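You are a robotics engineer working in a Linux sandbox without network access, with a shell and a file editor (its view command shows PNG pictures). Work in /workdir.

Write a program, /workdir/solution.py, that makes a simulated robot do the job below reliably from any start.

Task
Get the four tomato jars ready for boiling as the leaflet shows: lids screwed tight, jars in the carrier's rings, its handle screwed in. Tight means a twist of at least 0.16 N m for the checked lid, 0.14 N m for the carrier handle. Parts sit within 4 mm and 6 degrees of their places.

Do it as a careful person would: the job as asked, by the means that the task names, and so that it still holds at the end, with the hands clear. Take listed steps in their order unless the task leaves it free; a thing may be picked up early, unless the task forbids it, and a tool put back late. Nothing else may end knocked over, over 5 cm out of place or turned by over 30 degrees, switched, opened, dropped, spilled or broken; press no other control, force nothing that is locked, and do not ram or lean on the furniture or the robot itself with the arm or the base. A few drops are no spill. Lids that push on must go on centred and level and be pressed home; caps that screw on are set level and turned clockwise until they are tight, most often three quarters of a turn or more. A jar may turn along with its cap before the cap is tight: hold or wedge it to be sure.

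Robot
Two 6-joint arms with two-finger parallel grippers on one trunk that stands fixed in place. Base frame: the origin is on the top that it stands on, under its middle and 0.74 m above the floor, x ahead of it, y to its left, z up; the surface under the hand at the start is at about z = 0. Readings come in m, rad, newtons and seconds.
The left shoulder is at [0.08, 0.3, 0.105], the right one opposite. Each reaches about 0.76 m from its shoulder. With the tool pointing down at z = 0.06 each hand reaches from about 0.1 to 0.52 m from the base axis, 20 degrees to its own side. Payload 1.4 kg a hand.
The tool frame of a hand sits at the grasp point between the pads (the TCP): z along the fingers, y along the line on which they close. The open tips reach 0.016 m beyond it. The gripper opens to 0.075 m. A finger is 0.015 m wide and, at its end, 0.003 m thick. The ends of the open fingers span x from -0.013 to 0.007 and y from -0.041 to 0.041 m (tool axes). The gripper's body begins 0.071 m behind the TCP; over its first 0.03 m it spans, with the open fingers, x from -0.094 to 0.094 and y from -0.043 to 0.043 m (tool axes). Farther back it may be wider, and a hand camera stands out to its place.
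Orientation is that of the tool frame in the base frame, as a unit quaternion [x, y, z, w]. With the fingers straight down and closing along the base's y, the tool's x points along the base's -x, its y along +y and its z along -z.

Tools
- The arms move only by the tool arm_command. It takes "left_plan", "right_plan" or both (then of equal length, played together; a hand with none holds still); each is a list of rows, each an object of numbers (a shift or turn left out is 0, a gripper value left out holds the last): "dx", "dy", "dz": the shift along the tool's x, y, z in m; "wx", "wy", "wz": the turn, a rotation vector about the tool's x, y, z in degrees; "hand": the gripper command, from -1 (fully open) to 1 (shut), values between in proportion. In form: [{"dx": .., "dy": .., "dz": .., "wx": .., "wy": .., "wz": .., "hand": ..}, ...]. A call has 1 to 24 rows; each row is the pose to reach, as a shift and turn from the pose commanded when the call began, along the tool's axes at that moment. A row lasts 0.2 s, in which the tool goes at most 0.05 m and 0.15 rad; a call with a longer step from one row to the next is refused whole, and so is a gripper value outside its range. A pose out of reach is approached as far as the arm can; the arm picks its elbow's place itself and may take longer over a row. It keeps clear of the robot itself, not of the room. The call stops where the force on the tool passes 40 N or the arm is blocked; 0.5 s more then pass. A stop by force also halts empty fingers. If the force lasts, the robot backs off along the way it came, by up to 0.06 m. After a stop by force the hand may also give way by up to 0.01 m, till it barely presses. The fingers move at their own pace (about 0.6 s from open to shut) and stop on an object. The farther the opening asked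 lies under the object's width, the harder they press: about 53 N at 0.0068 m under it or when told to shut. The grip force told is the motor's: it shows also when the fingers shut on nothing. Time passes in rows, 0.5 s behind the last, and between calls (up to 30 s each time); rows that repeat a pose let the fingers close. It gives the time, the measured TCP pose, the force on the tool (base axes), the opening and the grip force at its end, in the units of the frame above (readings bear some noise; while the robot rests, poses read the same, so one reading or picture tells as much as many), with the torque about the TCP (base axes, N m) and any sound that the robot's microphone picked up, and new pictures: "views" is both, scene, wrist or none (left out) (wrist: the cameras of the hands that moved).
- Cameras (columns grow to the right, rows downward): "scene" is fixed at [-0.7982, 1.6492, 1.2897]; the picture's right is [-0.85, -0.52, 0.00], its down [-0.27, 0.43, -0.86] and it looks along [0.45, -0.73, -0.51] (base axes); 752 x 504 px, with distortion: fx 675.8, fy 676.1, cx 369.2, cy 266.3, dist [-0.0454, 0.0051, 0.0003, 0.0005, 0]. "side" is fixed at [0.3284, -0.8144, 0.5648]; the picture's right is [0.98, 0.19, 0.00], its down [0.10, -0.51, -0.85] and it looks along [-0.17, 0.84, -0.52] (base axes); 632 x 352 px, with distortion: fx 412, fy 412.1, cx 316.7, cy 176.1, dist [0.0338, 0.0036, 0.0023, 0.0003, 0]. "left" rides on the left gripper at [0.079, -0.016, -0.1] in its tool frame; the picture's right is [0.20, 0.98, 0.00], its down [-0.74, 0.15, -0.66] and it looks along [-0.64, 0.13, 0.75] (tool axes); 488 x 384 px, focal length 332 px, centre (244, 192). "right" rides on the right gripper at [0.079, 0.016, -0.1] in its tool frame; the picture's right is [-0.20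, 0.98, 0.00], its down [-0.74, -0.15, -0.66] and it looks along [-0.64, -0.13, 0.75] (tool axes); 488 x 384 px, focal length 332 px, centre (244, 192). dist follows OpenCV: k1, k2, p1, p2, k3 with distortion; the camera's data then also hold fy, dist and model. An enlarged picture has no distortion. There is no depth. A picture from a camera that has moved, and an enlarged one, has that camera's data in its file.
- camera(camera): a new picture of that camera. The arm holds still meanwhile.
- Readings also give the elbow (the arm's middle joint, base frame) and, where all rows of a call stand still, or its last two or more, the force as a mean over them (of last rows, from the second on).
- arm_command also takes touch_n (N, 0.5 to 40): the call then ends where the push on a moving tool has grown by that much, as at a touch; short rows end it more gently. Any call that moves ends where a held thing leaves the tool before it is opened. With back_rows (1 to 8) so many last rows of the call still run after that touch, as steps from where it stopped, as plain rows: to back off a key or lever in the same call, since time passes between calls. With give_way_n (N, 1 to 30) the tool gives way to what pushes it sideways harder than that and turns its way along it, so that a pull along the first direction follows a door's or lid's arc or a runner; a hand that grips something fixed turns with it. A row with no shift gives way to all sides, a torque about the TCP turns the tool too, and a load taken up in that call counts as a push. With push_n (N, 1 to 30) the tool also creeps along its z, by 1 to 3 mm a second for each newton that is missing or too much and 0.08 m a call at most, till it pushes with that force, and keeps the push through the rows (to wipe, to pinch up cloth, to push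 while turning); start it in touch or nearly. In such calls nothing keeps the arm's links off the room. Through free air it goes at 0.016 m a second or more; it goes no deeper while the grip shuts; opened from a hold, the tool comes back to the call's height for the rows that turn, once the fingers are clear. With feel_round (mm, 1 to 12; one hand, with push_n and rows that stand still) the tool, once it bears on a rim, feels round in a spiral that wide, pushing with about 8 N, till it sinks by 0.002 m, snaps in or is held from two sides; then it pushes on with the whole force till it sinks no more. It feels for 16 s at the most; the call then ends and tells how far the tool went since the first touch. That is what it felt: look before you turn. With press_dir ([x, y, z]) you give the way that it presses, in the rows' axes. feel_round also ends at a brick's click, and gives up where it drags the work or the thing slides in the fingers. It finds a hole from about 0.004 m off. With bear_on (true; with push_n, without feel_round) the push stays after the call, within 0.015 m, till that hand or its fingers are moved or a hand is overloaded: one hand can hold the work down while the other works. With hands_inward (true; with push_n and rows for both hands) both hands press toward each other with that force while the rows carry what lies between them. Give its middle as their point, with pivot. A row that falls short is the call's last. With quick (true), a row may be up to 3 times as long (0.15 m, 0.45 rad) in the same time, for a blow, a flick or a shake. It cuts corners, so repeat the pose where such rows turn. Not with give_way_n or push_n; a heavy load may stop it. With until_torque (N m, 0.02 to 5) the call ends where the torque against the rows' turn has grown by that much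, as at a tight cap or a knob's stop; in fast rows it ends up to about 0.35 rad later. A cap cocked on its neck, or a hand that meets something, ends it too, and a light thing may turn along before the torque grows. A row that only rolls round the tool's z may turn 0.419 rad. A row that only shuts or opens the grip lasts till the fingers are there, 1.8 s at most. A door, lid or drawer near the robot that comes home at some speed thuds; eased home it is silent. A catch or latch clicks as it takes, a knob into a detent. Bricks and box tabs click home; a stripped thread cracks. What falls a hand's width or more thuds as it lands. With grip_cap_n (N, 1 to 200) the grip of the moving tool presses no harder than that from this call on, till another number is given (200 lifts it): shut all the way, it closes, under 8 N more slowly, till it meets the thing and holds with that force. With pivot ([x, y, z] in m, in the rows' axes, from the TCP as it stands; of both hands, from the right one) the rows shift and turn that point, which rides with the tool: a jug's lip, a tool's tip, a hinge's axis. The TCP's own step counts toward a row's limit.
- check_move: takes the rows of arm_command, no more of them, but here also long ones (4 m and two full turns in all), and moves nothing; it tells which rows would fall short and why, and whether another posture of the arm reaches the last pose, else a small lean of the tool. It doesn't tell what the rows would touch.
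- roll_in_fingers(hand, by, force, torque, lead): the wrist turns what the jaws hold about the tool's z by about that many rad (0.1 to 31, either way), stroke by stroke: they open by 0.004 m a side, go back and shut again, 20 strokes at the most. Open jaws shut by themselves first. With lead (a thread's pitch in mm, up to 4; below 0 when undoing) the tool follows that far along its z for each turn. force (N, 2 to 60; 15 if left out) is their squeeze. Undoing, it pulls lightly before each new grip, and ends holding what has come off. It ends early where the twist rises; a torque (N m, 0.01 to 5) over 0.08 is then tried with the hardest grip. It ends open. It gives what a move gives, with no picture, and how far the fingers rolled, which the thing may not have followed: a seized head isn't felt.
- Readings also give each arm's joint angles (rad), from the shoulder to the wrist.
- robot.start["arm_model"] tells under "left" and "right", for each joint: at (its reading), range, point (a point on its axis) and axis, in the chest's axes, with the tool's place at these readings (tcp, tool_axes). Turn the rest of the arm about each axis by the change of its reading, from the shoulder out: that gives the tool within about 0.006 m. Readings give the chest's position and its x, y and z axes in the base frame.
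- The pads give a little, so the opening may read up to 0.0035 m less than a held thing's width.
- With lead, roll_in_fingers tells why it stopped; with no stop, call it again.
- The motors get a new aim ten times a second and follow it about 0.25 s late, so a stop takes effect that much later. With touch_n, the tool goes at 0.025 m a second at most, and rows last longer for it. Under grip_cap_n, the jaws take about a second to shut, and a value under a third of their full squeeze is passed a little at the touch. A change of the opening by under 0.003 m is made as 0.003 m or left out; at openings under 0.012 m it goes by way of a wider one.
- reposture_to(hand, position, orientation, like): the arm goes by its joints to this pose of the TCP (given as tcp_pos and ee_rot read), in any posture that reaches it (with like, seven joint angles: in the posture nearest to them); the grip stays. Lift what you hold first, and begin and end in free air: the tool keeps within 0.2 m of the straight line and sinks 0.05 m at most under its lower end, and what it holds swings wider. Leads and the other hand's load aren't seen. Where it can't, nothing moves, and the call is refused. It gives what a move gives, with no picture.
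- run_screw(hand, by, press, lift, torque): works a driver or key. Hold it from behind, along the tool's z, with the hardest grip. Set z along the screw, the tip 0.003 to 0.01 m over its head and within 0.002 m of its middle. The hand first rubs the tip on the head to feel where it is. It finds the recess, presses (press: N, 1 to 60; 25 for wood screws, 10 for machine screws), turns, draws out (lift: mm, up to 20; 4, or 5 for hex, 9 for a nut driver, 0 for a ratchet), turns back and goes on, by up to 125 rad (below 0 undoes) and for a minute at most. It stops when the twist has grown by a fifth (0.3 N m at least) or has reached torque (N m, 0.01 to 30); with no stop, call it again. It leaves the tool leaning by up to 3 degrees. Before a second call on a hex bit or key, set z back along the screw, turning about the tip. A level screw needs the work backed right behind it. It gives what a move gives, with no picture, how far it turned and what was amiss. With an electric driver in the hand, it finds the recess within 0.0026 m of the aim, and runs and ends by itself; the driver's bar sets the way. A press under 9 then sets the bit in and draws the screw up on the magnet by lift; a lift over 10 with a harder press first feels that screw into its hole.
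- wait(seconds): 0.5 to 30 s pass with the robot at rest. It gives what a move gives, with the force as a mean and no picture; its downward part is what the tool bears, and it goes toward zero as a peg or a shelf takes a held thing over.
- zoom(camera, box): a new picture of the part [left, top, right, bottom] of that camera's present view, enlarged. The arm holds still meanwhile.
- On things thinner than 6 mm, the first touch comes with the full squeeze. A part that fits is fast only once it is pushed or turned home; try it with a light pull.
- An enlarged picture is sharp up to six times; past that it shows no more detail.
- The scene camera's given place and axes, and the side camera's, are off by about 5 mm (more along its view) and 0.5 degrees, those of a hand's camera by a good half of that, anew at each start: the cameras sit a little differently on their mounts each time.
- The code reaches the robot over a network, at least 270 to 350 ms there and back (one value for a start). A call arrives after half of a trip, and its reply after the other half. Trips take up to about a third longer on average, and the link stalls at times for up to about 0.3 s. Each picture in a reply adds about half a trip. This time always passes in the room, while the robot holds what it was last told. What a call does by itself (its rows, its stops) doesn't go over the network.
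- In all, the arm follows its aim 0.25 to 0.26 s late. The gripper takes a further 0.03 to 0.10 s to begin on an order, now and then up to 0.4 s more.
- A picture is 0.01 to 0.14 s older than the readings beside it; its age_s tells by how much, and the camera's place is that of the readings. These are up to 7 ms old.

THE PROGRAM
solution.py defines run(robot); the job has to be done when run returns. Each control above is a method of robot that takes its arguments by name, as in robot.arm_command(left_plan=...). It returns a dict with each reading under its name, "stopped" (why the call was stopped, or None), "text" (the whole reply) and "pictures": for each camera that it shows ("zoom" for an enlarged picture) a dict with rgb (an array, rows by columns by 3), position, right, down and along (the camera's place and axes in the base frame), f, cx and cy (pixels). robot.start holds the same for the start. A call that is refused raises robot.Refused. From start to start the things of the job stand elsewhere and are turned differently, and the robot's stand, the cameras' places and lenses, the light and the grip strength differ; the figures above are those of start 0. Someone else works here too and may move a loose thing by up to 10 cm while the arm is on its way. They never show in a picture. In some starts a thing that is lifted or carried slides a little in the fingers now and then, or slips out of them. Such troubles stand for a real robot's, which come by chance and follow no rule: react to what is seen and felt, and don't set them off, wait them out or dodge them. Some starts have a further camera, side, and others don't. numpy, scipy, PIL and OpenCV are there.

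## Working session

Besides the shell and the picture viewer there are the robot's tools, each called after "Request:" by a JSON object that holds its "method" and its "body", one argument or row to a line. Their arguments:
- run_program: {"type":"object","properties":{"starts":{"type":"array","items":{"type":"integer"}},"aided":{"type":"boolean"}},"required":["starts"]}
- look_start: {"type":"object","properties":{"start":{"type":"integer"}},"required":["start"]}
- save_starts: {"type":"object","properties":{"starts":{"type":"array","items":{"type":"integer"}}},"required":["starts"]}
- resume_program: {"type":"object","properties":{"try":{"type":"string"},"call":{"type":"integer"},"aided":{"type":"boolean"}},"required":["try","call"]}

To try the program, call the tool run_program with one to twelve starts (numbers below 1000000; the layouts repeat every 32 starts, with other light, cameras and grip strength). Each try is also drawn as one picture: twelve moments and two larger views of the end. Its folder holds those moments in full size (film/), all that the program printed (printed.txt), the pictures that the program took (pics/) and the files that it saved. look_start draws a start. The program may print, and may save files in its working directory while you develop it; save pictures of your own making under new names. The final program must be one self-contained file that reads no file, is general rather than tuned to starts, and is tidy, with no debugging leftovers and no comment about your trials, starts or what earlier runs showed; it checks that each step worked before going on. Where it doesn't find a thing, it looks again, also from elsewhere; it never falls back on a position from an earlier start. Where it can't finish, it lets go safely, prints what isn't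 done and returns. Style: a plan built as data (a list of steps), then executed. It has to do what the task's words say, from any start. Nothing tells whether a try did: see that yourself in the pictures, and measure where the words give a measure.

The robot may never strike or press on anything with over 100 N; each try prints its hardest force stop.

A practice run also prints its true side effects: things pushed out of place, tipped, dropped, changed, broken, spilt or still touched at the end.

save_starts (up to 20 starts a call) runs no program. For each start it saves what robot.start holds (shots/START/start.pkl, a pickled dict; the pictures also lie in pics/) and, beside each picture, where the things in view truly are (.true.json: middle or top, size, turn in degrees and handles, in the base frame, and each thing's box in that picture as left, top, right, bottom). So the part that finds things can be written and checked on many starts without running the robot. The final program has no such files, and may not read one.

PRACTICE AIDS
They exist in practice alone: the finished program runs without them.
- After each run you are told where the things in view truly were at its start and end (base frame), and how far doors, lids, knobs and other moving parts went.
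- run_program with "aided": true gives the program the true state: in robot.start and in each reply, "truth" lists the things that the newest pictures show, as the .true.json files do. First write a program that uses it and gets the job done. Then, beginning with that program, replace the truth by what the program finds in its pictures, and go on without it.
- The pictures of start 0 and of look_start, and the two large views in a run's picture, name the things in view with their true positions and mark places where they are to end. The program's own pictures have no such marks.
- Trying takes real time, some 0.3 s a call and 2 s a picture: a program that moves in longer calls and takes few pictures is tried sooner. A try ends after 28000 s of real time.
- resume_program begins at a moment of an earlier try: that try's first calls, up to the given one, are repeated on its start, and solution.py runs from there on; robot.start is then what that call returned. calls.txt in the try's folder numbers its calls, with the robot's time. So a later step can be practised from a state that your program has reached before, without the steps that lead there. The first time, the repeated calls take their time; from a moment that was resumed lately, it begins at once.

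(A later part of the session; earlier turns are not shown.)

Request:
{"method": "run_program", "body": {
  "starts": [128004,128031,128001,128002,128003,128006,128007,128008,128011,128013,128015,128016]
}}

```text
start 128004: the program ran to its end; ended at 2020 s after 956 calls; force stops 0; side effects: none; picture: runs/054_start128004/film.png
truly, at the start (base frame, m): jar carrier middle [0.312, 0.121, 0.016], turned -104.0 degrees; tomato jar middle [0.313, 0.539, 0.027], turned 0.0 degrees; tomato jar middle [0.217, 0.339, 0.051], turned -147.0 degrees; tomato jar middle [0.311, 0.339, 0.051], turned 139.0 degrees; tomato jar middle [0.418, 0.333, 0.051], turned 46.0 degrees; checked lid middle [0.361, -0.068, 0.016], turned -172.0 degrees; checked lid middle [0.201, -0.223, 0.012], turned -94.0 degrees; checked lid middle [0.446, -0.075, 0.016], turned 74.0 degrees; checked lid middle [0.393, -0.218, 0.016], turned 130.0 degrees; carrier handle middle [0.46, -0.173, 0.024], turned 96.0 degrees; jar board middle [0.323, 0.369, 0.005], turned -93.0 degrees; lid board middle [0.335, -0.123, 0.011], turned -90.0 degrees; preserves leaflet middle [0.595, 0.127, 0.133], turned -90.0 degrees; trivet base middle [0.575, 0.467, 0.011], turned -90.0 degrees
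truly, at the end (base frame, m): jar carrier middle [0.317, 0.121, 0.016], turned -106.0 degrees; tomato jar middle [0.288, 0.172, 0.05], turned -165.0 degrees; tomato jar middle [0.366, 0.15, 0.05], turned -119.0 degrees; tomato jar middle [0.343, 0.071, 0.05], turned -130.0 degrees; tomato jar middle [0.267, 0.092, 0.05], turned 111.0 degrees; checked lid middle [0.343, 0.071, 0.087], turned -95.0 degrees; checked lid middle [0.288, 0.172, 0.087], turned -1.0 degrees; checked lid middle [0.366, 0.15, 0.087], turned -107.0 degrees; checked lid middle [0.267, 0.092, 0.087], turned -135.0 degrees; carrier handle middle [0.317, 0.121, 0.078], turned -149.0 degrees; jar board middle [0.323, 0.369, 0.005], turned -93.0 degrees; lid board middle [0.335, -0.123, 0.011], turned -90.0 degrees
All done.

start 128031: the program ran to its end; ended at 3701 s after 1811 calls; force stops 0; side effects: none; picture: runs/054_start128031/film.png
truly, at the start (base frame, m): jar carrier middle [0.375, 0.021, 0.016], turned 93.0 degrees; tomato jar middle [0.302, 0.328, 0.051], turned -156.0 degrees; tomato jar middle [0.282, 0.11, 0.027], turned 158.0 degrees; tomato jar middle [0.43, 0.351, 0.051], turned 10.0 degrees; tomato jar middle [0.386, 0.19, 0.051], turned 2.0 degrees; checked lid middle [0.235, -0.126, 0.016], turned -10.0 degrees; checked lid middle [0.232, -0.279, 0.016], turned 55.0 degrees; checked lid middle [0.443, -0.126, 0.015], turned -56.0 degrees; checked lid middle [0.388, -0.287, 0.016], turned -107.0 degrees; carrier handle middle [0.342, -0.178, 0.024], turned 92.0 degrees; jar board middle [0.342, 0.284, 0.005], turned -88.0 degrees; lid board middle [0.335, -0.223, 0.011], turned -90.0 degrees; trivet base middle [0.575, 0.367, 0.011], turned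 -90.0 degrees; preserves leaflet middle [0.595, 0.027, 0.133], turned -90.0 degrees
truly, at the end (base frame, m): jar carrier middle [0.377, 0.021, 0.016], turned 93.0 degrees; tomato jar middle [0.339, -0.021, 0.05], turned 70.0 degrees; tomato jar middle [0.42, -0.017, 0.05], turned 36.0 degrees; tomato jar middle [0.335, 0.061, 0.05], turned -78.0 degrees; tomato jar middle [0.414, 0.063, 0.05], turned -44.0 degrees; checked lid middle [0.414, 0.063, 0.087], turned 94.0 degrees; checked lid middle [0.335, 0.061, 0.091], turned 44.0 degrees; checked lid middle [0.42, -0.017, 0.087], turned -47.0 degrees; checked lid middle [0.339, -0.021, 0.087], turned -17.0 degrees; carrier handle middle [0.339, -0.178, 0.024], turned 172.0 degrees; jar board middle [0.342, 0.284, 0.005], turned -88.0 degrees; lid board middle [0.335, -0.223, 0.011], turned -90.0 degrees
Trying to set lid 4 on its jar: the lid does not sit in its place.
Trying to set lid 4 on its jar: did not find a loose lid.
Trying to set lid 4 on its jar: did not find a loose lid.
Trying to set lid 4 on its jar: did not find a loose lid.
Trying to set lid 4 on its jar: did not find a loose lid.
Trying to set lid 4 on its jar: did not find a loose lid.
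Trying to set lid 4 on its jar: did not find a loose lid.
Not done: set lid 4 on its jar; screw lid 4 down; tighten lid 4; set the handle on its stud; screw the handle tight

start 128001: the program ran to its end; ended at 1725 s after 819 calls; force stops 0; side effects: none; picture: runs/054_start128001/film.png
truly, at the start (base frame, m): jar carrier middle [0.325, 0.136, 0.016], turned -95.0 degrees; tomato jar middle [0.208, 0.419, 0.051], turned 24.0 degrees; tomato jar middle [0.236, 0.3, 0.051], turned -13.0 degrees; tomato jar middle [0.394, 0.458, 0.051], turned -143.0 degrees; tomato jar middle [0.427, 0.33, 0.051], turned 72.0 degrees; checked lid middle [0.318, -0.02, 0.014], turned -75.0 degrees; checked lid middle [0.214, -0.226, 0.016], turned -34.0 degrees; checked lid middle [0.428, -0.034, 0.015], turned 87.0 degrees; checked lid middle [0.321, -0.227, 0.016], turned -110.0 degrees; carrier handle middle [0.312, -0.099, 0.024], turned 128.0 degrees; jar board middle [0.336, 0.362, 0.005], turned -88.0 degrees; lid board middle [0.319, -0.129, 0.011], turned -90.0 degrees; preserves leaflet middle [0.598, 0.113, 0.133], turned -89.0 degrees; trivet base middle [0.575, 0.467, 0.011], turned -90.0 degrees
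truly, at the end (base frame, m): jar carrier middle [0.326, 0.138, 0.016], turned -94.0 degrees; tomato jar middle [0.284, 0.101, 0.05], turned 169.0 degrees; tomato jar middle [0.364, 0.093, 0.05], turned 34.0 degrees; tomato jar middle [0.29, 0.183, 0.05], turned 40.0 degrees; tomato jar middle [0.37, 0.176, 0.05], turned 8.0 degrees; checked lid middle [0.364, 0.093, 0.087], turned -43.0 degrees; checked lid middle [0.29, 0.183, 0.087], turned 17.0 degrees; checked lid middle [0.37, 0.176, 0.087], turned 142.0 degrees; checked lid middle [0.284, 0.101, 0.087], turned -138.0 degrees; carrier handle middle [0.326, 0.138, 0.078], turned -156.0 degrees; jar board middle [0.336, 0.362, 0.005], turned -88.0 degrees; lid board middle [0.319, -0.129, 0.011], turned -90.0 degrees
All done.

start 128002: the program ran to its end; ended at 3084 s after 1455 calls; force stops 0; side effects: none; picture: runs/054_start128002/film.png
truly, at the start (base frame, m): jar carrier middle [0.335, 0.026, 0.016], turned -90.0 degrees; tomato jar middle [0.149, 0.291, 0.027], turned -89.0 degrees; tomato jar middle [0.336, 0.125, 0.04], turned 3.0 degrees; tomato jar middle [0.355, 0.34, 0.051], turned -7.0 degrees; tomato jar middle [0.431, 0.202, 0.051], turned -114.0 degrees; checked lid middle [0.255, -0.192, 0.016], turned 8.0 degrees; checked lid middle [0.147, -0.194, 0.006], turned 142.0 degrees; checked lid middle [0.385, -0.231, 0.016], turned 45.0 degrees; checked lid middle [0.392, -0.33, 0.014], turned 87.0 degrees; carrier handle middle [0.405, -0.13, 0.019], turned 88.0 degrees; jar board middle [0.335, 0.277, 0.005], turned -90.0 degrees; lid board middle [0.335, -0.223, 0.011], turned -90.0 degrees; trivet base middle [0.575, 0.367, 0.011], turned -90.0 degrees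; preserves leaflet middle [0.589, 0.046, 0.133], turned -92.0 degrees
truly, at the end (base frame, m): jar carrier middle [0.342, 0.027, 0.016], turned -91.0 degrees; tomato jar middle [0.302, 0.067, 0.05], turned -149.0 degrees; tomato jar middle [0.381, -0.015, 0.05], turned -8.0 degrees; tomato jar middle [0.383, 0.067, 0.05], turned 124.0 degrees; tomato jar middle [0.3, -0.012, 0.05], turned -146.0 degrees; checked lid middle [0.381, -0.015, 0.087], turned 57.0 degrees; checked lid middle [0.383, 0.067, 0.087], turned -96.0 degrees; checked lid middle [0.3, -0.012, 0.087], turned -159.0 degrees; checked lid middle [0.302, 0.067, 0.087], turned 15.0 degrees; carrier handle middle [0.342, 0.027, 0.078], turned -151.0 degrees; jar board middle [0.336, 0.277, 0.005], turned -90.0 degrees; lid board middle [0.335, -0.223, 0.011], turned -90.0 degrees
Trying to stand jar 2 in its ring: the jar slipped out of the fingers.
Trying to stand jar 3 in its ring: the jar slipped out of the fingers.
Trying to set the handle on its stud: the handle did not find its stud.
All done.

start 128003: the program ran to its end; ended at 1792 s after 855 calls; force stops 0; side effects: none; picture: runs/054_start128003/film.png
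truly, at the start (base frame, m): jar carrier middle [0.335, 0.127, 0.016], turned -90.0 degrees; tomato jar middle [0.304, 0.451, 0.051], turned -14.0 degrees; tomato jar middle [0.228, 0.357, 0.051], turned -14.0 degrees; tomato jar middle [0.326, 0.369, 0.051], turned -2.0 degrees; tomato jar middle [0.409, 0.374, 0.051], turned 77.0 degrees; checked lid middle [0.257, -0.018, 0.015], turned -96.0 degrees; checked lid middle [0.067, -0.124, 0.006], turned 107.0 degrees; checked lid middle [0.453, -0.207, 0.015], turned -2.0 degrees; checked lid middle [0.34, -0.173, 0.016], turned -30.0 degrees; carrier handle middle [0.396, -0.022, 0.02], turned 178.0 degrees; jar board middle [0.324, 0.394, 0.005], turned -86.0 degrees; lid board middle [0.335, -0.123, 0.011], turned -90.0 degrees; preserves leaflet middle [0.587, 0.101, 0.133], turned -91.0 degrees; trivet base middle [0.575, 0.467, 0.011], turned -90.0 degrees
truly, at the end (base frame, m): jar carrier middle [0.336, 0.127, 0.016], turned -90.0 degrees; tomato jar middle [0.297, 0.168, 0.05], turned -63.0 degrees; tomato jar middle [0.377, 0.167, 0.05], turned 15.0 degrees; tomato jar middle [0.377, 0.085, 0.05], turned -169.0 degrees; tomato jar middle [0.297, 0.086, 0.05], turned -6.0 degrees; checked lid middle [0.377, 0.085, 0.087], turned -121.0 degrees; checked lid middle [0.297, 0.168, 0.087], turned -69.0 degrees; checked lid middle [0.297, 0.086, 0.087], turned 109.0 degrees; checked lid middle [0.377, 0.167, 0.087], turned 112.0 degrees; carrier handle middle [0.336, 0.127, 0.078], turned -135.0 degrees; jar board middle [0.324, 0.394, 0.005], turned -86.0 degrees; lid board middle [0.335, -0.123, 0.011], turned -90.0 degrees
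All done.

start 128006: the program ran to its end; ended at 2032 s after 951 calls; force stops 0; side effects: none; picture: runs/054_start128006/film.png
truly, at the start (base frame, m): jar carrier middle [0.295, 0.016, 0.016], turned 179.0 degrees; tomato jar middle [0.425, 0.338, 0.051], turned -32.0 degrees; tomato jar middle [0.336, 0.135, 0.029], turned -164.0 degrees; tomato jar middle [0.146, 0.295, 0.028], turned -94.0 degrees; tomato jar middle [0.306, 0.285, 0.051], turned -90.0 degrees; checked lid middle [0.214, -0.149, 0.016], turned -121.0 degrees; checked lid middle [0.223, -0.24, 0.016], turned 63.0 degrees; checked lid middle [0.44, -0.133, 0.016], turned 158.0 degrees; checked lid middle [0.447, -0.304, 0.015], turned -14.0 degrees; carrier handle middle [0.357, -0.254, 0.024], turned -40.0 degrees; jar board middle [0.344, 0.278, 0.005], turned -89.0 degrees; lid board middle [0.336, -0.212, 0.011], turned -94.0 degrees; trivet base middle [0.575, 0.367, 0.011], turned -90.0 degrees; preserves leaflet middle [0.595, 0.043, 0.133], turned -90.0 degrees; oak stave middle [0.34, 0.349, -0.212], turned -90.0 degrees; oak stave middle [0.275, 0.349, -0.212], turned -90.0 degrees
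truly, at the end (base frame, m): jar carrier middle [0.297, 0.015, 0.016], turned 178.0 degrees; tomato jar middle [0.339, 0.053, 0.05], turned -102.0 degrees; tomato jar middle [0.337, -0.027, 0.05], turned -86.0 degrees; tomato jar middle [0.257, 0.054, 0.05], turned 59.0 degrees; tomato jar middle [0.256, -0.024, 0.05], turned 29.0 degrees; checked lid middle [0.337, -0.027, 0.087], turned -11.0 degrees; checked lid middle [0.339, 0.053, 0.087], turned 98.0 degrees; checked lid middle [0.256, -0.024, 0.087], turned -113.0 degrees; checked lid middle [0.257, 0.054, 0.087], turned 152.0 degrees; carrier handle middle [0.297, 0.015, 0.078], turned -161.0 degrees; jar board middle [0.344, 0.278, 0.005], turned -89.0 degrees; lid board middle [0.336, -0.212, 0.011], turned -94.0 degrees
All done.

start 128007: the program ran to its end; ended at 2192 s after 1015 calls; force stops 0; side effects: none; picture: runs/054_start128007/film.png
truly, at the start (base frame, m): jar carrier middle [0.322, -0.145, 0.016], turned 171.0 degrees; tomato jar middle [0.219, 0.196, 0.051], turned -113.0 degrees; tomato jar middle [0.12, -0.092, 0.028], turned -76.0 degrees; tomato jar middle [0.333, 0.203, 0.051], turned 26.0 degrees; tomato jar middle [0.236, 0.076, 0.051], turned 80.0 degrees; checked lid middle [0.16, -0.279, 0.013], turned 122.0 degrees; checked lid middle [0.025, -0.449, 0.006], turned 172.0 degrees; checked lid middle [0.399, -0.323, 0.016], turned 86.0 degrees; checked lid middle [0.293, -0.465, 0.016], turned 74.0 degrees; carrier handle middle [0.383, -0.396, 0.02], turned -47.0 degrees; lid board middle [0.285, -0.373, 0.011], turned -90.0 degrees; trivet base middle [0.525, 0.217, 0.011], turned -90.0 degrees; preserves leaflet middle [0.545, -0.123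, 0.133], turned -90.0 degrees; jar board middle [0.277, 0.129, 0.005], turned -86.0 degrees; pressure plate middle [0.275, -0.501, -0.244], turned -90.0 degrees
truly, at the end (base frame, m): jar carrier middle [0.323, -0.144, 0.016], turned 171.0 degrees; tomato jar middle [0.369, -0.111, 0.05], turned 91.0 degrees; tomato jar middle [0.292, -0.098, 0.05], turned -5.0 degrees; tomato jar middle [0.279, -0.178, 0.05], turned 77.0 degrees; tomato jar middle [0.358, -0.19, 0.05], turned -1.0 degrees; checked lid middle [0.279, -0.178, 0.087], turned 26.0 degrees; checked lid middle [0.292, -0.098, 0.087], turned 177.0 degrees; checked lid middle [0.358, -0.19, 0.087], turned 176.0 degrees; checked lid middle [0.369, -0.111, 0.087], turned -148.0 degrees; carrier handle middle [0.323, -0.144, 0.078], turned 133.0 degrees; lid board middle [0.285, -0.373, 0.011], turned -90.0 degrees; jar board middle [0.277, 0.129, 0.005], turned -86.0 degrees
Trying to set lid 2 on its jar: the lid is no longer where it was.
All done.

start 128008: the program ran to its end; ended at 1974 s after 990 calls; force stops 0; side effects: none; picture: runs/054_start128008/film.png
truly, at the start (base frame, m): jar carrier middle [0.328, 0.134, 0.016], turned -86.0 degrees; tomato jar middle [0.252, 0.469, 0.051], turned -118.0 degrees; tomato jar middle [0.206, 0.357, 0.051], turned 138.0 degrees; tomato jar middle [0.384, 0.386, 0.051], turned 58.0 degrees; tomato jar middle [0.351, 0.288, 0.051], turned -145.0 degrees; checked lid middle [0.363, -0.22, 0.015], turned -111.0 degrees; checked lid middle [0.151, -0.105, 0.006], turned -136.0 degrees; checked lid middle [0.426, -0.023, 0.016], turned 87.0 degrees; checked lid middle [0.46, -0.186, 0.016], turned 101.0 degrees; carrier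 handle middle [0.334, -0.01, 0.024], turned 79.0 degrees; jar board middle [0.3, 0.363, 0.005], turned -97.0 degrees; lid board middle [0.346, -0.116, 0.011], turned -86.0 degrees; preserves leaflet middle [0.595, 0.127, 0.133], turned -90.0 degrees; trivet base middle [0.575, 0.467, 0.011], turned -90.0 degrees; pressure plate middle [0.325, -0.251, -0.244], turned -90.0 degrees; stave board middle [0.215, 0.417, -0.252], turned -90.0 degrees
truly, at the end (base frame, m): jar carrier middle [0.329, 0.135, 0.016], turned -86.0 degrees; tomato jar middle [0.287, 0.174, 0.05], turned 111.0 degrees; tomato jar middle [0.367, 0.179, 0.05], turned 158.0 degrees; tomato jar middle [0.293, 0.091, 0.05], turned 142.0 degrees; tomato jar middle [0.372, 0.096, 0.05], turned 153.0 degrees; checked lid middle [0.287, 0.174, 0.087], turned 64.0 degrees; checked lid middle [0.367, 0.179, 0.087], turned 135.0 degrees; checked lid middle [0.372, 0.096, 0.087], turned 160.0 degrees; checked lid middle [0.293, 0.091, 0.087], turned -126.0 degrees; carrier handle middle [0.329, 0.135, 0.078], turned -37.0 degrees; jar board middle [0.3, 0.363, 0.005], turned -97.0 degrees; lid board middle [0.346, -0.116, 0.011], turned -86.0 degrees
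Trying to set lid 2 on its jar: the lid is no longer where it was.
Trying to set the handle on its stud: the handle does not sit in its place.
All done.

start 128011: the program ran to its end; ended at 1762 s after 861 calls; force stops 0; side effects: none; picture: runs/054_start128011/film.png
truly, at the start (base frame, m): jar carrier middle [0.358, 0.097, 0.016], turned -179.0 degrees; tomato jar middle [0.241, 0.424, 0.051], turned -103.0 degrees; tomato jar middle [0.293, 0.268, 0.051], turned 95.0 degrees; tomato jar middle [0.346, 0.383, 0.051], turned 116.0 degrees; tomato jar middle [0.375, 0.285, 0.051], turned 135.0 degrees; checked lid middle [0.206, -0.128, 0.014], turned -69.0 degrees; checked lid middle [0.219, -0.241, 0.015], turned 7.0 degrees; checked lid middle [0.359, -0.121, 0.016], turned -116.0 degrees; checked lid middle [0.441, -0.233, 0.016], turned 125.0 degrees; carrier handle middle [0.276, -0.088, 0.02], turned 100.0 degrees; jar board middle [0.325, 0.339, 0.005], turned -81.0 degrees; lid board middle [0.344, -0.163, 0.011], turned -91.0 degrees; trivet base middle [0.575, 0.417, 0.011], turned -90.0 degrees; preserves leaflet middle [0.598, 0.021, 0.133], turned -90.0 degrees
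truly, at the end (base frame, m): jar carrier middle [0.359, 0.097, 0.016], turned -179.0 degrees; tomato jar middle [0.319, 0.137, 0.05], turned -156.0 degrees; tomato jar middle [0.401, 0.057, 0.05], turned 42.0 degrees; tomato jar middle [0.32, 0.054, 0.05], turned 26.0 degrees; tomato jar middle [0.398, 0.138, 0.05], turned -71.0 degrees; checked lid middle [0.398, 0.138, 0.087], turned 131.0 degrees; checked lid middle [0.319, 0.137, 0.087], turned -157.0 degrees; checked lid middle [0.401, 0.057, 0.087], turned -27.0 degrees; checked lid middle [0.32, 0.054, 0.087], turned 80.0 degrees; carrier handle middle [0.359, 0.097, 0.078], turned -165.0 degrees; jar board middle [0.325, 0.339, 0.005], turned -81.0 degrees; lid board middle [0.344, -0.163, 0.011], turned -91.0 degrees
All done.

start 128013: the program ran to its end; ended at 2007 s after 965 calls; force stops 0; side effects: none; picture: runs/054_start128013/film.png
truly, at the start (base frame, m): jar carrier middle [0.35, 0.087, 0.016], turned 74.0 degrees; tomato jar middle [0.285, 0.498, 0.027], turned -3.0 degrees; tomato jar middle [0.3, 0.268, 0.051], turned 147.0 degrees; tomato jar middle [0.252, 0.354, 0.051], turned -163.0 degrees; tomato jar middle [0.411, 0.259, 0.051], turned -113.0 degrees; checked lid middle [0.197, -0.147, 0.014], turned -91.0 degrees; checked lid middle [0.237, -0.254, 0.016], turned 51.0 degrees; checked lid middle [0.452, -0.076, 0.013], turned 104.0 degrees; checked lid middle [0.366, -0.245, 0.016], turned 62.0 degrees; carrier handle middle [0.471, -0.227, 0.02], turned -36.0 degrees; jar board middle [0.335, 0.327, 0.005], turned -90.0 degrees; lid board middle [0.335, -0.173, 0.011], turned -90.0 degrees; trivet base middle [0.575, 0.417, 0.011], turned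 -90.0 degrees; preserves leaflet middle [0.596, 0.063, 0.133], turned -90.0 degrees; oak stave middle [0.34, 0.4, -0.212], turned -90.0 degrees; oak stave middle [0.275, 0.4, -0.212], turned -90.0 degrees
truly, at the end (base frame, m): jar carrier middle [0.351, 0.087, 0.016], turned 74.0 degrees; tomato jar middle [0.323, 0.137, 0.05], turned 28.0 degrees; tomato jar middle [0.401, 0.117, 0.05], turned 155.0 degrees; tomato jar middle [0.3, 0.057, 0.05], turned 7.0 degrees; tomato jar middle [0.38, 0.038, 0.05], turned 175.0 degrees; checked lid middle [0.401, 0.117, 0.087], turned 164.0 degrees; checked lid middle [0.323, 0.137, 0.087], turned 99.0 degrees; checked lid middle [0.38, 0.038, 0.087], turned 162.0 degrees; checked lid middle [0.3, 0.057, 0.087], turned -151.0 degrees; carrier handle middle [0.351, 0.087, 0.078], turned -82.0 degrees; jar board middle [0.335, 0.327, 0.005], turned -90.0 degrees; lid board middle [0.335, -0.173, 0.011], turned -90.0 degrees
All done.

start 128015: the program ran to its end; ended at 1914 s after 918 calls; force stops 0; side effects: none; picture: runs/054_start128015/film.png
truly, at the start (base frame, m): jar carrier middle [0.285, 0.069, 0.016], turned 99.0 degrees; tomato jar middle [0.221, 0.398, 0.051], turned 19.0 degrees; tomato jar middle [0.275, 0.229, 0.051], turned 128.0 degrees; tomato jar middle [0.219, 0.307, 0.051], turned -3.0 degrees; tomato jar middle [0.419, 0.262, 0.051], turned 124.0 degrees; checked lid middle [0.306, -0.192, 0.016], turned -81.0 degrees; checked lid middle [0.231, -0.184, 0.016], turned 176.0 degrees; checked lid middle [0.42, -0.101, 0.016], turned 12.0 degrees; checked lid middle [0.444, -0.243, 0.016], turned 9.0 degrees; carrier handle middle [0.368, -0.229, 0.019],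 turned -146.0 degrees; jar board middle [0.3, 0.327, 0.005], turned -83.0 degrees; lid board middle [0.346, -0.162, 0.011], turned -93.0 degrees; trivet base middle [0.575, 0.417, 0.011], turned -90.0 degrees; preserves leaflet middle [0.595, 0.077, 0.133], turned -90.0 degrees
truly, at the end (base frame, m): jar carrier middle [0.286, 0.069, 0.016], turned 98.0 degrees; tomato jar middle [0.243, 0.103, 0.05], turned -43.0 degrees; tomato jar middle [0.332, 0.034, 0.05], turned -39.0 degrees; tomato jar middle [0.321, 0.114, 0.05], turned 70.0 degrees; tomato jar middle [0.25, 0.023, 0.05], turned 38.0 degrees; checked lid middle [0.321, 0.114, 0.087], turned -8.0 degrees; checked lid middle [0.25, 0.023, 0.087], turned -59.0 degrees; checked lid middle [0.332, 0.034, 0.087], turned 95.0 degrees; checked lid middle [0.243, 0.103, 0.087], turned 89.0 degrees; carrier handle middle [0.286, 0.069, 0.078], turned -149.0 degrees; jar board middle [0.3, 0.327, 0.005], turned -83.0 degrees; lid board middle [0.346, -0.162, 0.011], turned -93.0 degrees
Trying to set lid 4 on its jar: the lid is no longer where it was.
All done.

start 128016: the program ran to its end; ended at 1912 s after 905 calls; force stops 0; side effects: none; picture: runs/054_start128016/film.png
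truly, at the start (base frame, m): jar carrier middle [0.383, 0.136, 0.016], turned -4.0 degrees; tomato jar middle [0.211, 0.395, 0.051], turned 21.0 degrees; tomato jar middle [0.265, 0.297, 0.051], turned 95.0 degrees; tomato jar middle [0.337, 0.541, 0.028], turned 4.0 degrees; tomato jar middle [0.352, 0.317, 0.051], turned 64.0 degrees; checked lid middle [0.272, -0.014, 0.013], turned -161.0 degrees; checked lid middle [0.212, -0.156, 0.016], turned -28.0 degrees; checked lid middle [0.415, -0.019, 0.015], turned 148.0 degrees; checked lid middle [0.35, -0.181, 0.016], turned 51.0 degrees; carrier handle middle [0.199, -0.025, 0.014], turned -122.0 degrees; jar board middle [0.327, 0.379, 0.005], turned -90.0 degrees; lid board middle [0.335, -0.123, 0.011], turned -90.0 degrees; preserves leaflet middle [0.595, 0.127, 0.133], turned -90.0 degrees; trivet base middle [0.575, 0.467, 0.011], turned -90.0 degrees
truly, at the end (base frame, m): jar carrier middle [0.385, 0.135, 0.016], turned -5.0 degrees; tomato jar middle [0.343, 0.099, 0.05], turned -180.0 degrees; tomato jar middle [0.427, 0.173, 0.05], turned 151.0 degrees; tomato jar middle [0.349, 0.177, 0.05], turned 142.0 degrees; tomato jar middle [0.423, 0.091, 0.05], turned 46.0 degrees; checked lid middle [0.427, 0.173, 0.087], turned -50.0 degrees; checked lid middle [0.349, 0.177, 0.087], turned 50.0 degrees; checked lid middle [0.423, 0.091, 0.087], turned -163.0 degrees; checked lid middle [0.343, 0.099, 0.087], turned 128.0 degrees; carrier handle middle [0.385, 0.135, 0.078], turned -166.0 degrees; jar board middle [0.327, 0.379, 0.005], turned -90.0 degrees; lid board middle [0.335, -0.123, 0.011], turned -90.0 degrees
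All done.
```

```bash
cd /workdir && cat dev/pv.py; ls runs/054_start128031/pics | grep png | wc -l; ls runs/054_start128031/pics | grep png | sed -n '1,3p;120,175p' | tr '\n' ' '; cat src/e_see.py
```

```text
import sys,os,re;sys.path[:0]=['/workdir']
from mont import mont
d=f'/workdir/runs/{sys.argv[1]}/pics/';a,b=int(sys.argv[2]),int(sys.argv[3])
fs=sorted([f for f in os.listdir(d) if f.endswith('png') and a<=int(f.split('_')[0])<=b],key=lambda f:int(f.split('_')[0]))
print(len(fs));mont([d+f for f in fs],int(sys.argv[4]),sys.argv[6] if len(sys.argv)>6 else '/workdir/v/a.png',int(sys.argv[5]),[f[:-4] for f in fs])
670
000_left.png 000_right.png 000_scene.png 1168_left.png 1170_left.png 1172_left.png 1175_right.png 1177_right.png 117_zoom.png 1181_right.png 1183_right.png 1185_right.png 1187_right.png 1189_right.png 1191_right.png 1193_right.png 1195_right.png 1197_zoom.png 1199_zoom.png 119_zoom.png 1202_zoom.png 1204_zoom.png 1206_left.png 1208_left.png 1211_left.png 1213_left.png 1215_left.png 1217_left.png 1219_left.png 1221_left.png 1223_left.png 1226_right.png 1228_right.png 1231_right.png 1233_right.png 1235_right.png 1237_right.png 1239_right.png 123_zoom.png 1241_right.png 1244_right.png 1246_zoom.png 1248_zoom.png 1251_zoom.png 1253_zoom.png 1255_zoom.png 1257_zoom.png 1259_zoom.png 125_zoom.png 1262_zoom.png 1266_left.png 1268_left.png 1271_left.png 1273_left.png 1275_left.png 1277_left.png 1279_left.png 1281_left.png 1283_left.png from d_calib import *  # DEV
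# ---------------------------------------------------------------------------
# Colours
# ---------------------------------------------------------------------------


def ramp(value, zero, one):
    return np.clip((value - zero) / (one - zero), 0, 1)


def white_of(views):
    """A camera's colour cast, from the paper, the steel and the table's wood in its pictures."""
    pixels = np.vstack([view.rgb[::4, ::4].reshape(-1, 3) for view in views]).astype(float)
    pixels = pixels[(pixels.max(1) < 250) & (pixels.min(1) > 25)]
    blue = pixels[:, 2] / pixels.sum(1) * (pixels.min(1) > 110)
    white = np.array([1.04, 1.02, 0.94])
    if (blue > 0.28).sum() > 500:
        white = np.median(pixels[blue > np.percentile(blue[blue > 0.28], 40)], 0)
    r, g, b = (pixels / white).T
    wood = 3 * g - 2 * b - r > 0.05 * (r + g + b)
    if wood.sum() > 500:
        white[1] /= np.clip(np.percentile(((r + b) / (2 * g))[wood], 70), 0.95, 1.05)
    return white / white.mean()


class Tones:
    """How red, how like wood and how dark a view is at given pixels, and whether these are in sight."""

    def __init__(self, view, pixels):
        flat = pixels.reshape(-1, pixels.shape[-2], 2)
        colour = sample(view.rgb, flat).reshape(pixels.shape[:-1] + (3,)) / view.arm.white.astype(np.float32)
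        r, g, b = np.moveaxis(colour, -1, 0)
        total = r + g + b + 25
        self.red, self.wood = (r - 2 * g + b) / total, (3 * g - 2 * b - r) / total
        self.pure_red = (r - np.maximum(g, b)) / (r + 8)
        self.dark = np.log((3 * np.percentile(view.rgb[::16, ::16], 70) + 25) / total)
        self.free = sample(view.free, flat).reshape(total.shape) > 250


def plain(tones):
    return ramp(tones.wood, 0.075, 0.015)


def checked(tones):
    return ramp(tones.wood, 0.13, 0.02)


def gold(tones):
    return ramp(tones.wood, 0.11, 0.24)


def tomato(tones):
    return ramp(tones.red, 0.0, 0.4)


def behind_glass(tones):
    return ramp(tones.wood, 0.05, -0.1)


def dark(tones):
    return ramp(tones.dark, 0.5, 1.3)


def black(tones):
    return (ramp(tones.wood, 0.09, 0.03) + dark(tones)) / 2


def paler(tones):
    """How much lighter and yellower each cell of a chart is than those round it, from -1 to 1."""
    dull, free = tones.dark + 4 * np.clip(tones.red, -0.06, 0), tones.free.astype(np.float32)
    return np.clip((cv2.blur(dull * free, (7, 7)) / (cv2.blur(free, (7, 7)) + 1e-3) - dull) / 0.08, -1, 1)


def glow(view, point):
    """How pure the purest patch of red is that a view shows round a point."""
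    tones = Tones(view, view.project(apply(frame(point, view.T[:3, 3] - point), chart((0, 0), 0.02, 0.001, 0.0))))
    return cv2.blur(tones.pure_red * tones.free, (9, 9))[4:-4, 4:-4].max()


# ---------------------------------------------------------------------------
# Fitting outlines. A model lists cylinders along z: radius, low, high, colour.
# Without length it is a disc; with low above high, a disc sunk under a rim.
# ---------------------------------------------------------------------------

LID_TOP = [(0.0249, LID_H / 2, LID_H / 2, checked)]
LID_SIDE = [(LID_R, -LID_H / 2, 0.003, gold)]
JAR_TOP = [(0.0212, JAR_H / 2, 0.0345, tomato)]
JAR_SIDE = [(0.024, -0.036, 0.024, behind_glass), (0.021, 0.024, 0.036, behind_glass)]
# Bare steel mirrors the table along its edges, so it looks thinner than it is.
HANDLE_SIDE = [(0.0152, 0.044, 0.068, black), (0.0033, -0.048, 0.040, plain), (0.0098, -0.069, -0.0525, plain)]
KNOB_TOP = [(0.0152, 0.044, 0.068, dark)]
STUD_END = [(0.003, PLATE_H - STUD_TOP, -0.0012, None), (0.002, 0, 0, None)]
SOCKET_END = [(0.0119, 0, 0.0147, None), (0.0119, 0.0147, 0.0147, None), (ROD_R, 0.02, 0.04, None)]


def outline(model, eye):
    """For each cylinder, the points of its outline from the eye, and the outline's direction there."""
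    across = np.cross(Z, CIRCLE)
    for k, (radius, low, high, _) in enumerate(model):
        side = CIRCLE @ eye > radius
        if low >= high:
            shown = np.abs(CIRCLE @ eye - radius) * radius * (eye[2] - low) > (low - high) * norm(eye[:2]) ** 2 / 2
            shown &= eye[2] - low > 0.2 * norm(eye)
            yield (radius * CIRCLE + np.where(side, low, high)[:, None] * Z)[shown], across[shown]
            continue
        tops, bottoms = side != (eye[2] > high), side != (eye[2] < low)
        step = 1 if radius > 0.02 else 2
        points = [(radius * CIRCLE[tops] + high * Z)[::step], (radius * CIRCLE[bottoms] + low * Z)[::step]]
        along = [across[tops][::step], across[bottoms][::step]]
        if norm(eye[:2]) > 1.2 * radius:
            heights = np.arange(low + 0.002, high, 0.004)[:, None] * Z
            for sign in (1, -1):
                a = np.arctan2(eye[1], eye[0]) + sign * np.arccos(radius / norm(eye[:2]))
                points.append(radius * rot(2, a)[:, 0] + heights)
                along.append(np.tile(Z, (len(heights), 1)))
        points, along = np.vstack(points), np.vstack(along)
        shown = np.ones(len(points), bool)
        rays = points[:, None] + unit(eye - points)[:, None] * np.arange(-0.15, 0.15, 0.003)[:, None]
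        for other in model[:k] + model[k + 1:]:
            shown &= cylinder(pose(), *other[:3])(rays).min(1) > 0.001
        yield points[shown], along[shown]


def edges(view, model, T, shift, within):
    """Outline points in sight, their outward normals in the picture, how far out the edge lies, and if one does."""
    eye = apply(inv(T), view.T[:3, 3])
    scale = view.f / norm(eye)
    step = max(0.0004 * scale, 0.5)
    half = int(max(within * scale, 1.5) / step + 1)
    offsets = np.arange(-half - 3, half + 3) * step + step / 2
    found = []
    for (points, along), (_, low, high, colour) in zip(outline(model, eye), model):
        if not len(points):
            continue
        pixels = view.project(apply(T, points))
        ways = unit(view.project(apply(T, points + 1e-4 * along)) - pixels)
        normals = ways[:, ::-1] * [1, -1]
        normals *= np.sign(((pixels - view.project(apply(T, (low + high) / 2 * Z))) * normals).sum(1))[:, None]
        lines = pixels[:, None] + shift[:2] + normals[:, None] * (offsets[:, None] + shift[2])
        tones = Tones(view, lines + ways[:, None] * np.array([-2, 0, 2])[:, None, None, None] * step)
        profile = colour(tones).mean(0)
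        drop = ndimage.correlate1d(profile, np.array([2, 3, 3, -3, -3, -2]) / 8, axis=1)[:, 3:-2]
        drop *= ndimage.minimum_filter1d(tones.free.all(0), 6, axis=1)[:, 3:-2]
        at = np.clip((drop * (1 - 0.4 * np.linspace(-1, 1, 2 * half + 1) ** 2)).argmax(1), 1, 2 * half - 1)
        before, peak, after = (drop[np.arange(len(at)), at + k] for k in (-1, 0, 1))
        fine = np.clip((after - before) / np.maximum(4 * peak - 2 * before - 2 * after, 1e-3), -1, 1)
        sight = tones.free[1, :, half:half + 6].all(1)
        found.append([part[sight] for part in (points, normals, (at - half + fine) * step, peak > 0.2)])
    return [np.concatenate(parts) for parts in zip(*found)] or [np.zeros((0, 3)), np.zeros((0, 2)), np.zeros(0), np.zeros(0, bool)]


def fit_outline(model, guess, views, spread, within=0.012, trust_last=False):
    """The pose whose outline best fits the edges in the views, with a share of fitting points for each view.

    spread is how far the guess may be off: level, in height, in heading (rad) and in slope (rad)."""
    T, shifts = guess, np.zeros((len(views), 3))
    level_axis = np.cross(Z, guess[:3, 2])
    axes = guess[:3, :3] if norm(level_axis) < 0.5 else frame(Z, guess[:3, 2])[:3, :3]
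    moves = np.zeros((5, 6))
    moves[:3, :3], moves[3:, 3:] = np.diag(np.array(spread)[[0, 0, 1]]), (axes[:, :2] * spread[2:]).T
    loose = np.reshape([[0.003 * view.f, 0.003 * view.f, 0.35] for view in views], (-1, 3))
    if trust_last:
        loose[-1, :2] *= 0.1
    x = np.zeros(5 + loose.size)

    def posed(x):
        move = x[..., :5] @ moves
        return pose(guess[:3, 3] + move[..., :3], twist(move)[..., :3, :3] @ guess[:3, :3])
    for within in np.maximum(within * np.array([1, 0.7, 0.45, 0.3, 0.2, 0.1, 0.1]), 0.002):
        rows, gaps, doubts, shares = [np.zeros((0, len(x)))], [[]], [[]], []
        nearby = posed(x[:5] + 1e-3 * np.eye(5))
        for k, view in enumerate(views):
            points, normals, gap, hit = edges(view, model, T, shifts[k], within)
            scale = view.f / norm(view.T[:3, 3] - T[:3, 3])
            shares.append(((hit & (np.abs(gap) < max(0.0012 * scale, 1.0))).sum(), len(hit)))
            change = view.project(apply(nearby, points[hit])) - view.project(apply(T, points[hit]))
            J = np.zeros((hit.sum(), len(x)))
            J[:, :5] = (change * normals[hit]).sum(-1).T / 1e-3
            J[:, 5 + 3 * k:8 + 3 * k] = np.column_stack([normals, np.ones(len(hit))])[hit] * loose[k]
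            rows.append(J)
            gaps.append(gap[hit])
            doubts.append(np.full(hit.sum(), np.hypot(0.7, max(0.0005, within / 5) * scale)))
        J, gap, doubt = np.vstack(rows), np.concatenate(gaps), np.concatenate(doubts)
        step = np.zeros(len(x))
        for _ in range(5):
            weight = 1 / (doubt ** 2 + (gap - J @ step) ** 2)
            step = np.linalg.solve(J.T * weight @ J + np.eye(len(x)), J.T @ (weight * gap) - x)
        x += step
        T, shifts = posed(x), x[5:].reshape(-1, 3) * loose
    return T, np.reshape(shares, (-1, 2))


def checks(points):
    """How red the print on a lid is at these points of its top, with a spread of 1."""
    return 0.82 * np.tanh(2 * np.sin(points[..., :2] * 2 * np.pi / CHECKS)).sum(-1)


def seen_checks(view, T, radius):
    """Points round the middle of a lid's top, and how much redder each is than those near it.

    The contrast is evened out, and points where glare washes it out are left out."""
    disc = chart((0, 0), radius, 0.001, LID_H / 2)
    tones = Tones(view, view.project(apply(T, disc)))
    inside = tones.free & (norm(disc[..., :2]) < radius)

    def local_mean(values):
        return ndimage.gaussian_filter(values * inside, 4.5) / (ndimage.gaussian_filter(1.0 * inside, 4.5) + 1e-6)
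    red = tones.pure_red - local_mean(tones.pure_red)
    contrast = np.sqrt(local_mean(red ** 2)) * inside
    used = contrast > 0.25 * contrast[norm(disc[..., :2]) < 0.016].max()
    return disc[used], red[used] / (contrast[used] + 0.02)


def fit_checks(view, T):
    """A lid's pose from the checks on its top, which show a tilt better than its outline does; None if they don't fit.

    The checks repeat, so of the places that fit alike, the one counts at which the top takes in most of them."""
    points, red = seen_checks(view, T, 0.022)
    if len(points) < 400:
        return None
    rays = apply(T, points) - view.T[:3, 3]
    spread = np.array([0.003, 0.003, 0.003, 0.15, 0.15, 0])

    def misfit(x):
        local = inv(T @ twist(x * spread) @ turn(2, x[5]))
        eye, ways = apply(local, view.T[:3, 3]), rays @ local[:3, :3].T
        return np.r_[checks(eye + ways * (LID_H / 2 - eye[2]) / ways[:, 2:]) - red / red.std(), x[:5]]
    starts = [min(np.column_stack(grid([-0.4, 0.4], [-0.4, 0.4], [0], [0], [tilt], rad(np.arange(0, 360, 6)))),
                  key=lambda x: norm(misfit(x))) for tilt in (-1, 0, 1)]
    best = min((least_squares(misfit, start, max_nfev=20) for start in starts), key=lambda fit: fit.cost)
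    T = T @ twist(best.x * spread) @ turn(2, best.x[5])
    points, red = seen_checks(view, T, 0.036)
    middles = CHECKS / 2 * np.column_stack(grid(range(-2, 3), range(-2, 3), [0]))
    taken = norm((points - middles[:, None])[..., :2]) < 0.024
    middle = middles[np.argmax(taken @ (checks(points) * np.tanh(2 * red)) - 7000 * norm(middles))]
    points, red = seen_checks(view, T @ pose(middle), 0.022)
    return T @ pose(middle) if len(points) >= 400 and np.std(checks(points + middle) - red / red.std()) < 0.6 else None


def find_checks(view, guesses):
    """A lid's pose from the first of these guesses at which its checks fit, and fit once more; None if there is none."""
    for T in guesses:
        if (T := fit_checks(view, T)) is not None and (T := fit_checks(view, T)) is not None:
            return T
    return None


def match_edges(view, model, near, reach, before=None):
    """Where, level with a near place, an upright model lies best on a picture's edges, and how well (up to 1).

    Edges that an earlier picture from the same place shows too do not count."""
    scale = view.f / norm(view.T[:3, 3] - near)

    def slopes(view):
        light = cv2.GaussianBlur(np.log(view.rgb.astype(np.float32).mean(-1) + 40), (0, 0), 0.0002 * scale)
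        return np.dstack(np.gradient(light)[::-1]) * np.float32(0.001 * scale)
    slope = slopes(view)
    if before is not None:
        slope *= np.minimum(norm(slope - slopes(before)) / (norm(slope) + 1e-3), 1)[..., None]
    for step in (reach / 40, 0.00003):
        parts = [part for body in model for part in outline([body], view.T[:3, 3] - near)]
        points, along = (np.vstack(rows) for rows in zip(*parts))
        ways = unit(view.project(near + points + 1e-4 * along) - view.project(near + points))
        places = chart(near, 40 * step, step, near[2]).reshape(-1, 3)
        there = sample(slope, view.project(places[:, None] + points))
        strength = np.abs((there * ways[:, ::-1] * [1, -1]).sum(-1)) - np.abs((there * ways).sum(-1))
        score = (strength / (norm(there) + 0.15)).mean(1)
        near = places[score.argmax()]
    return near, score.max()
```

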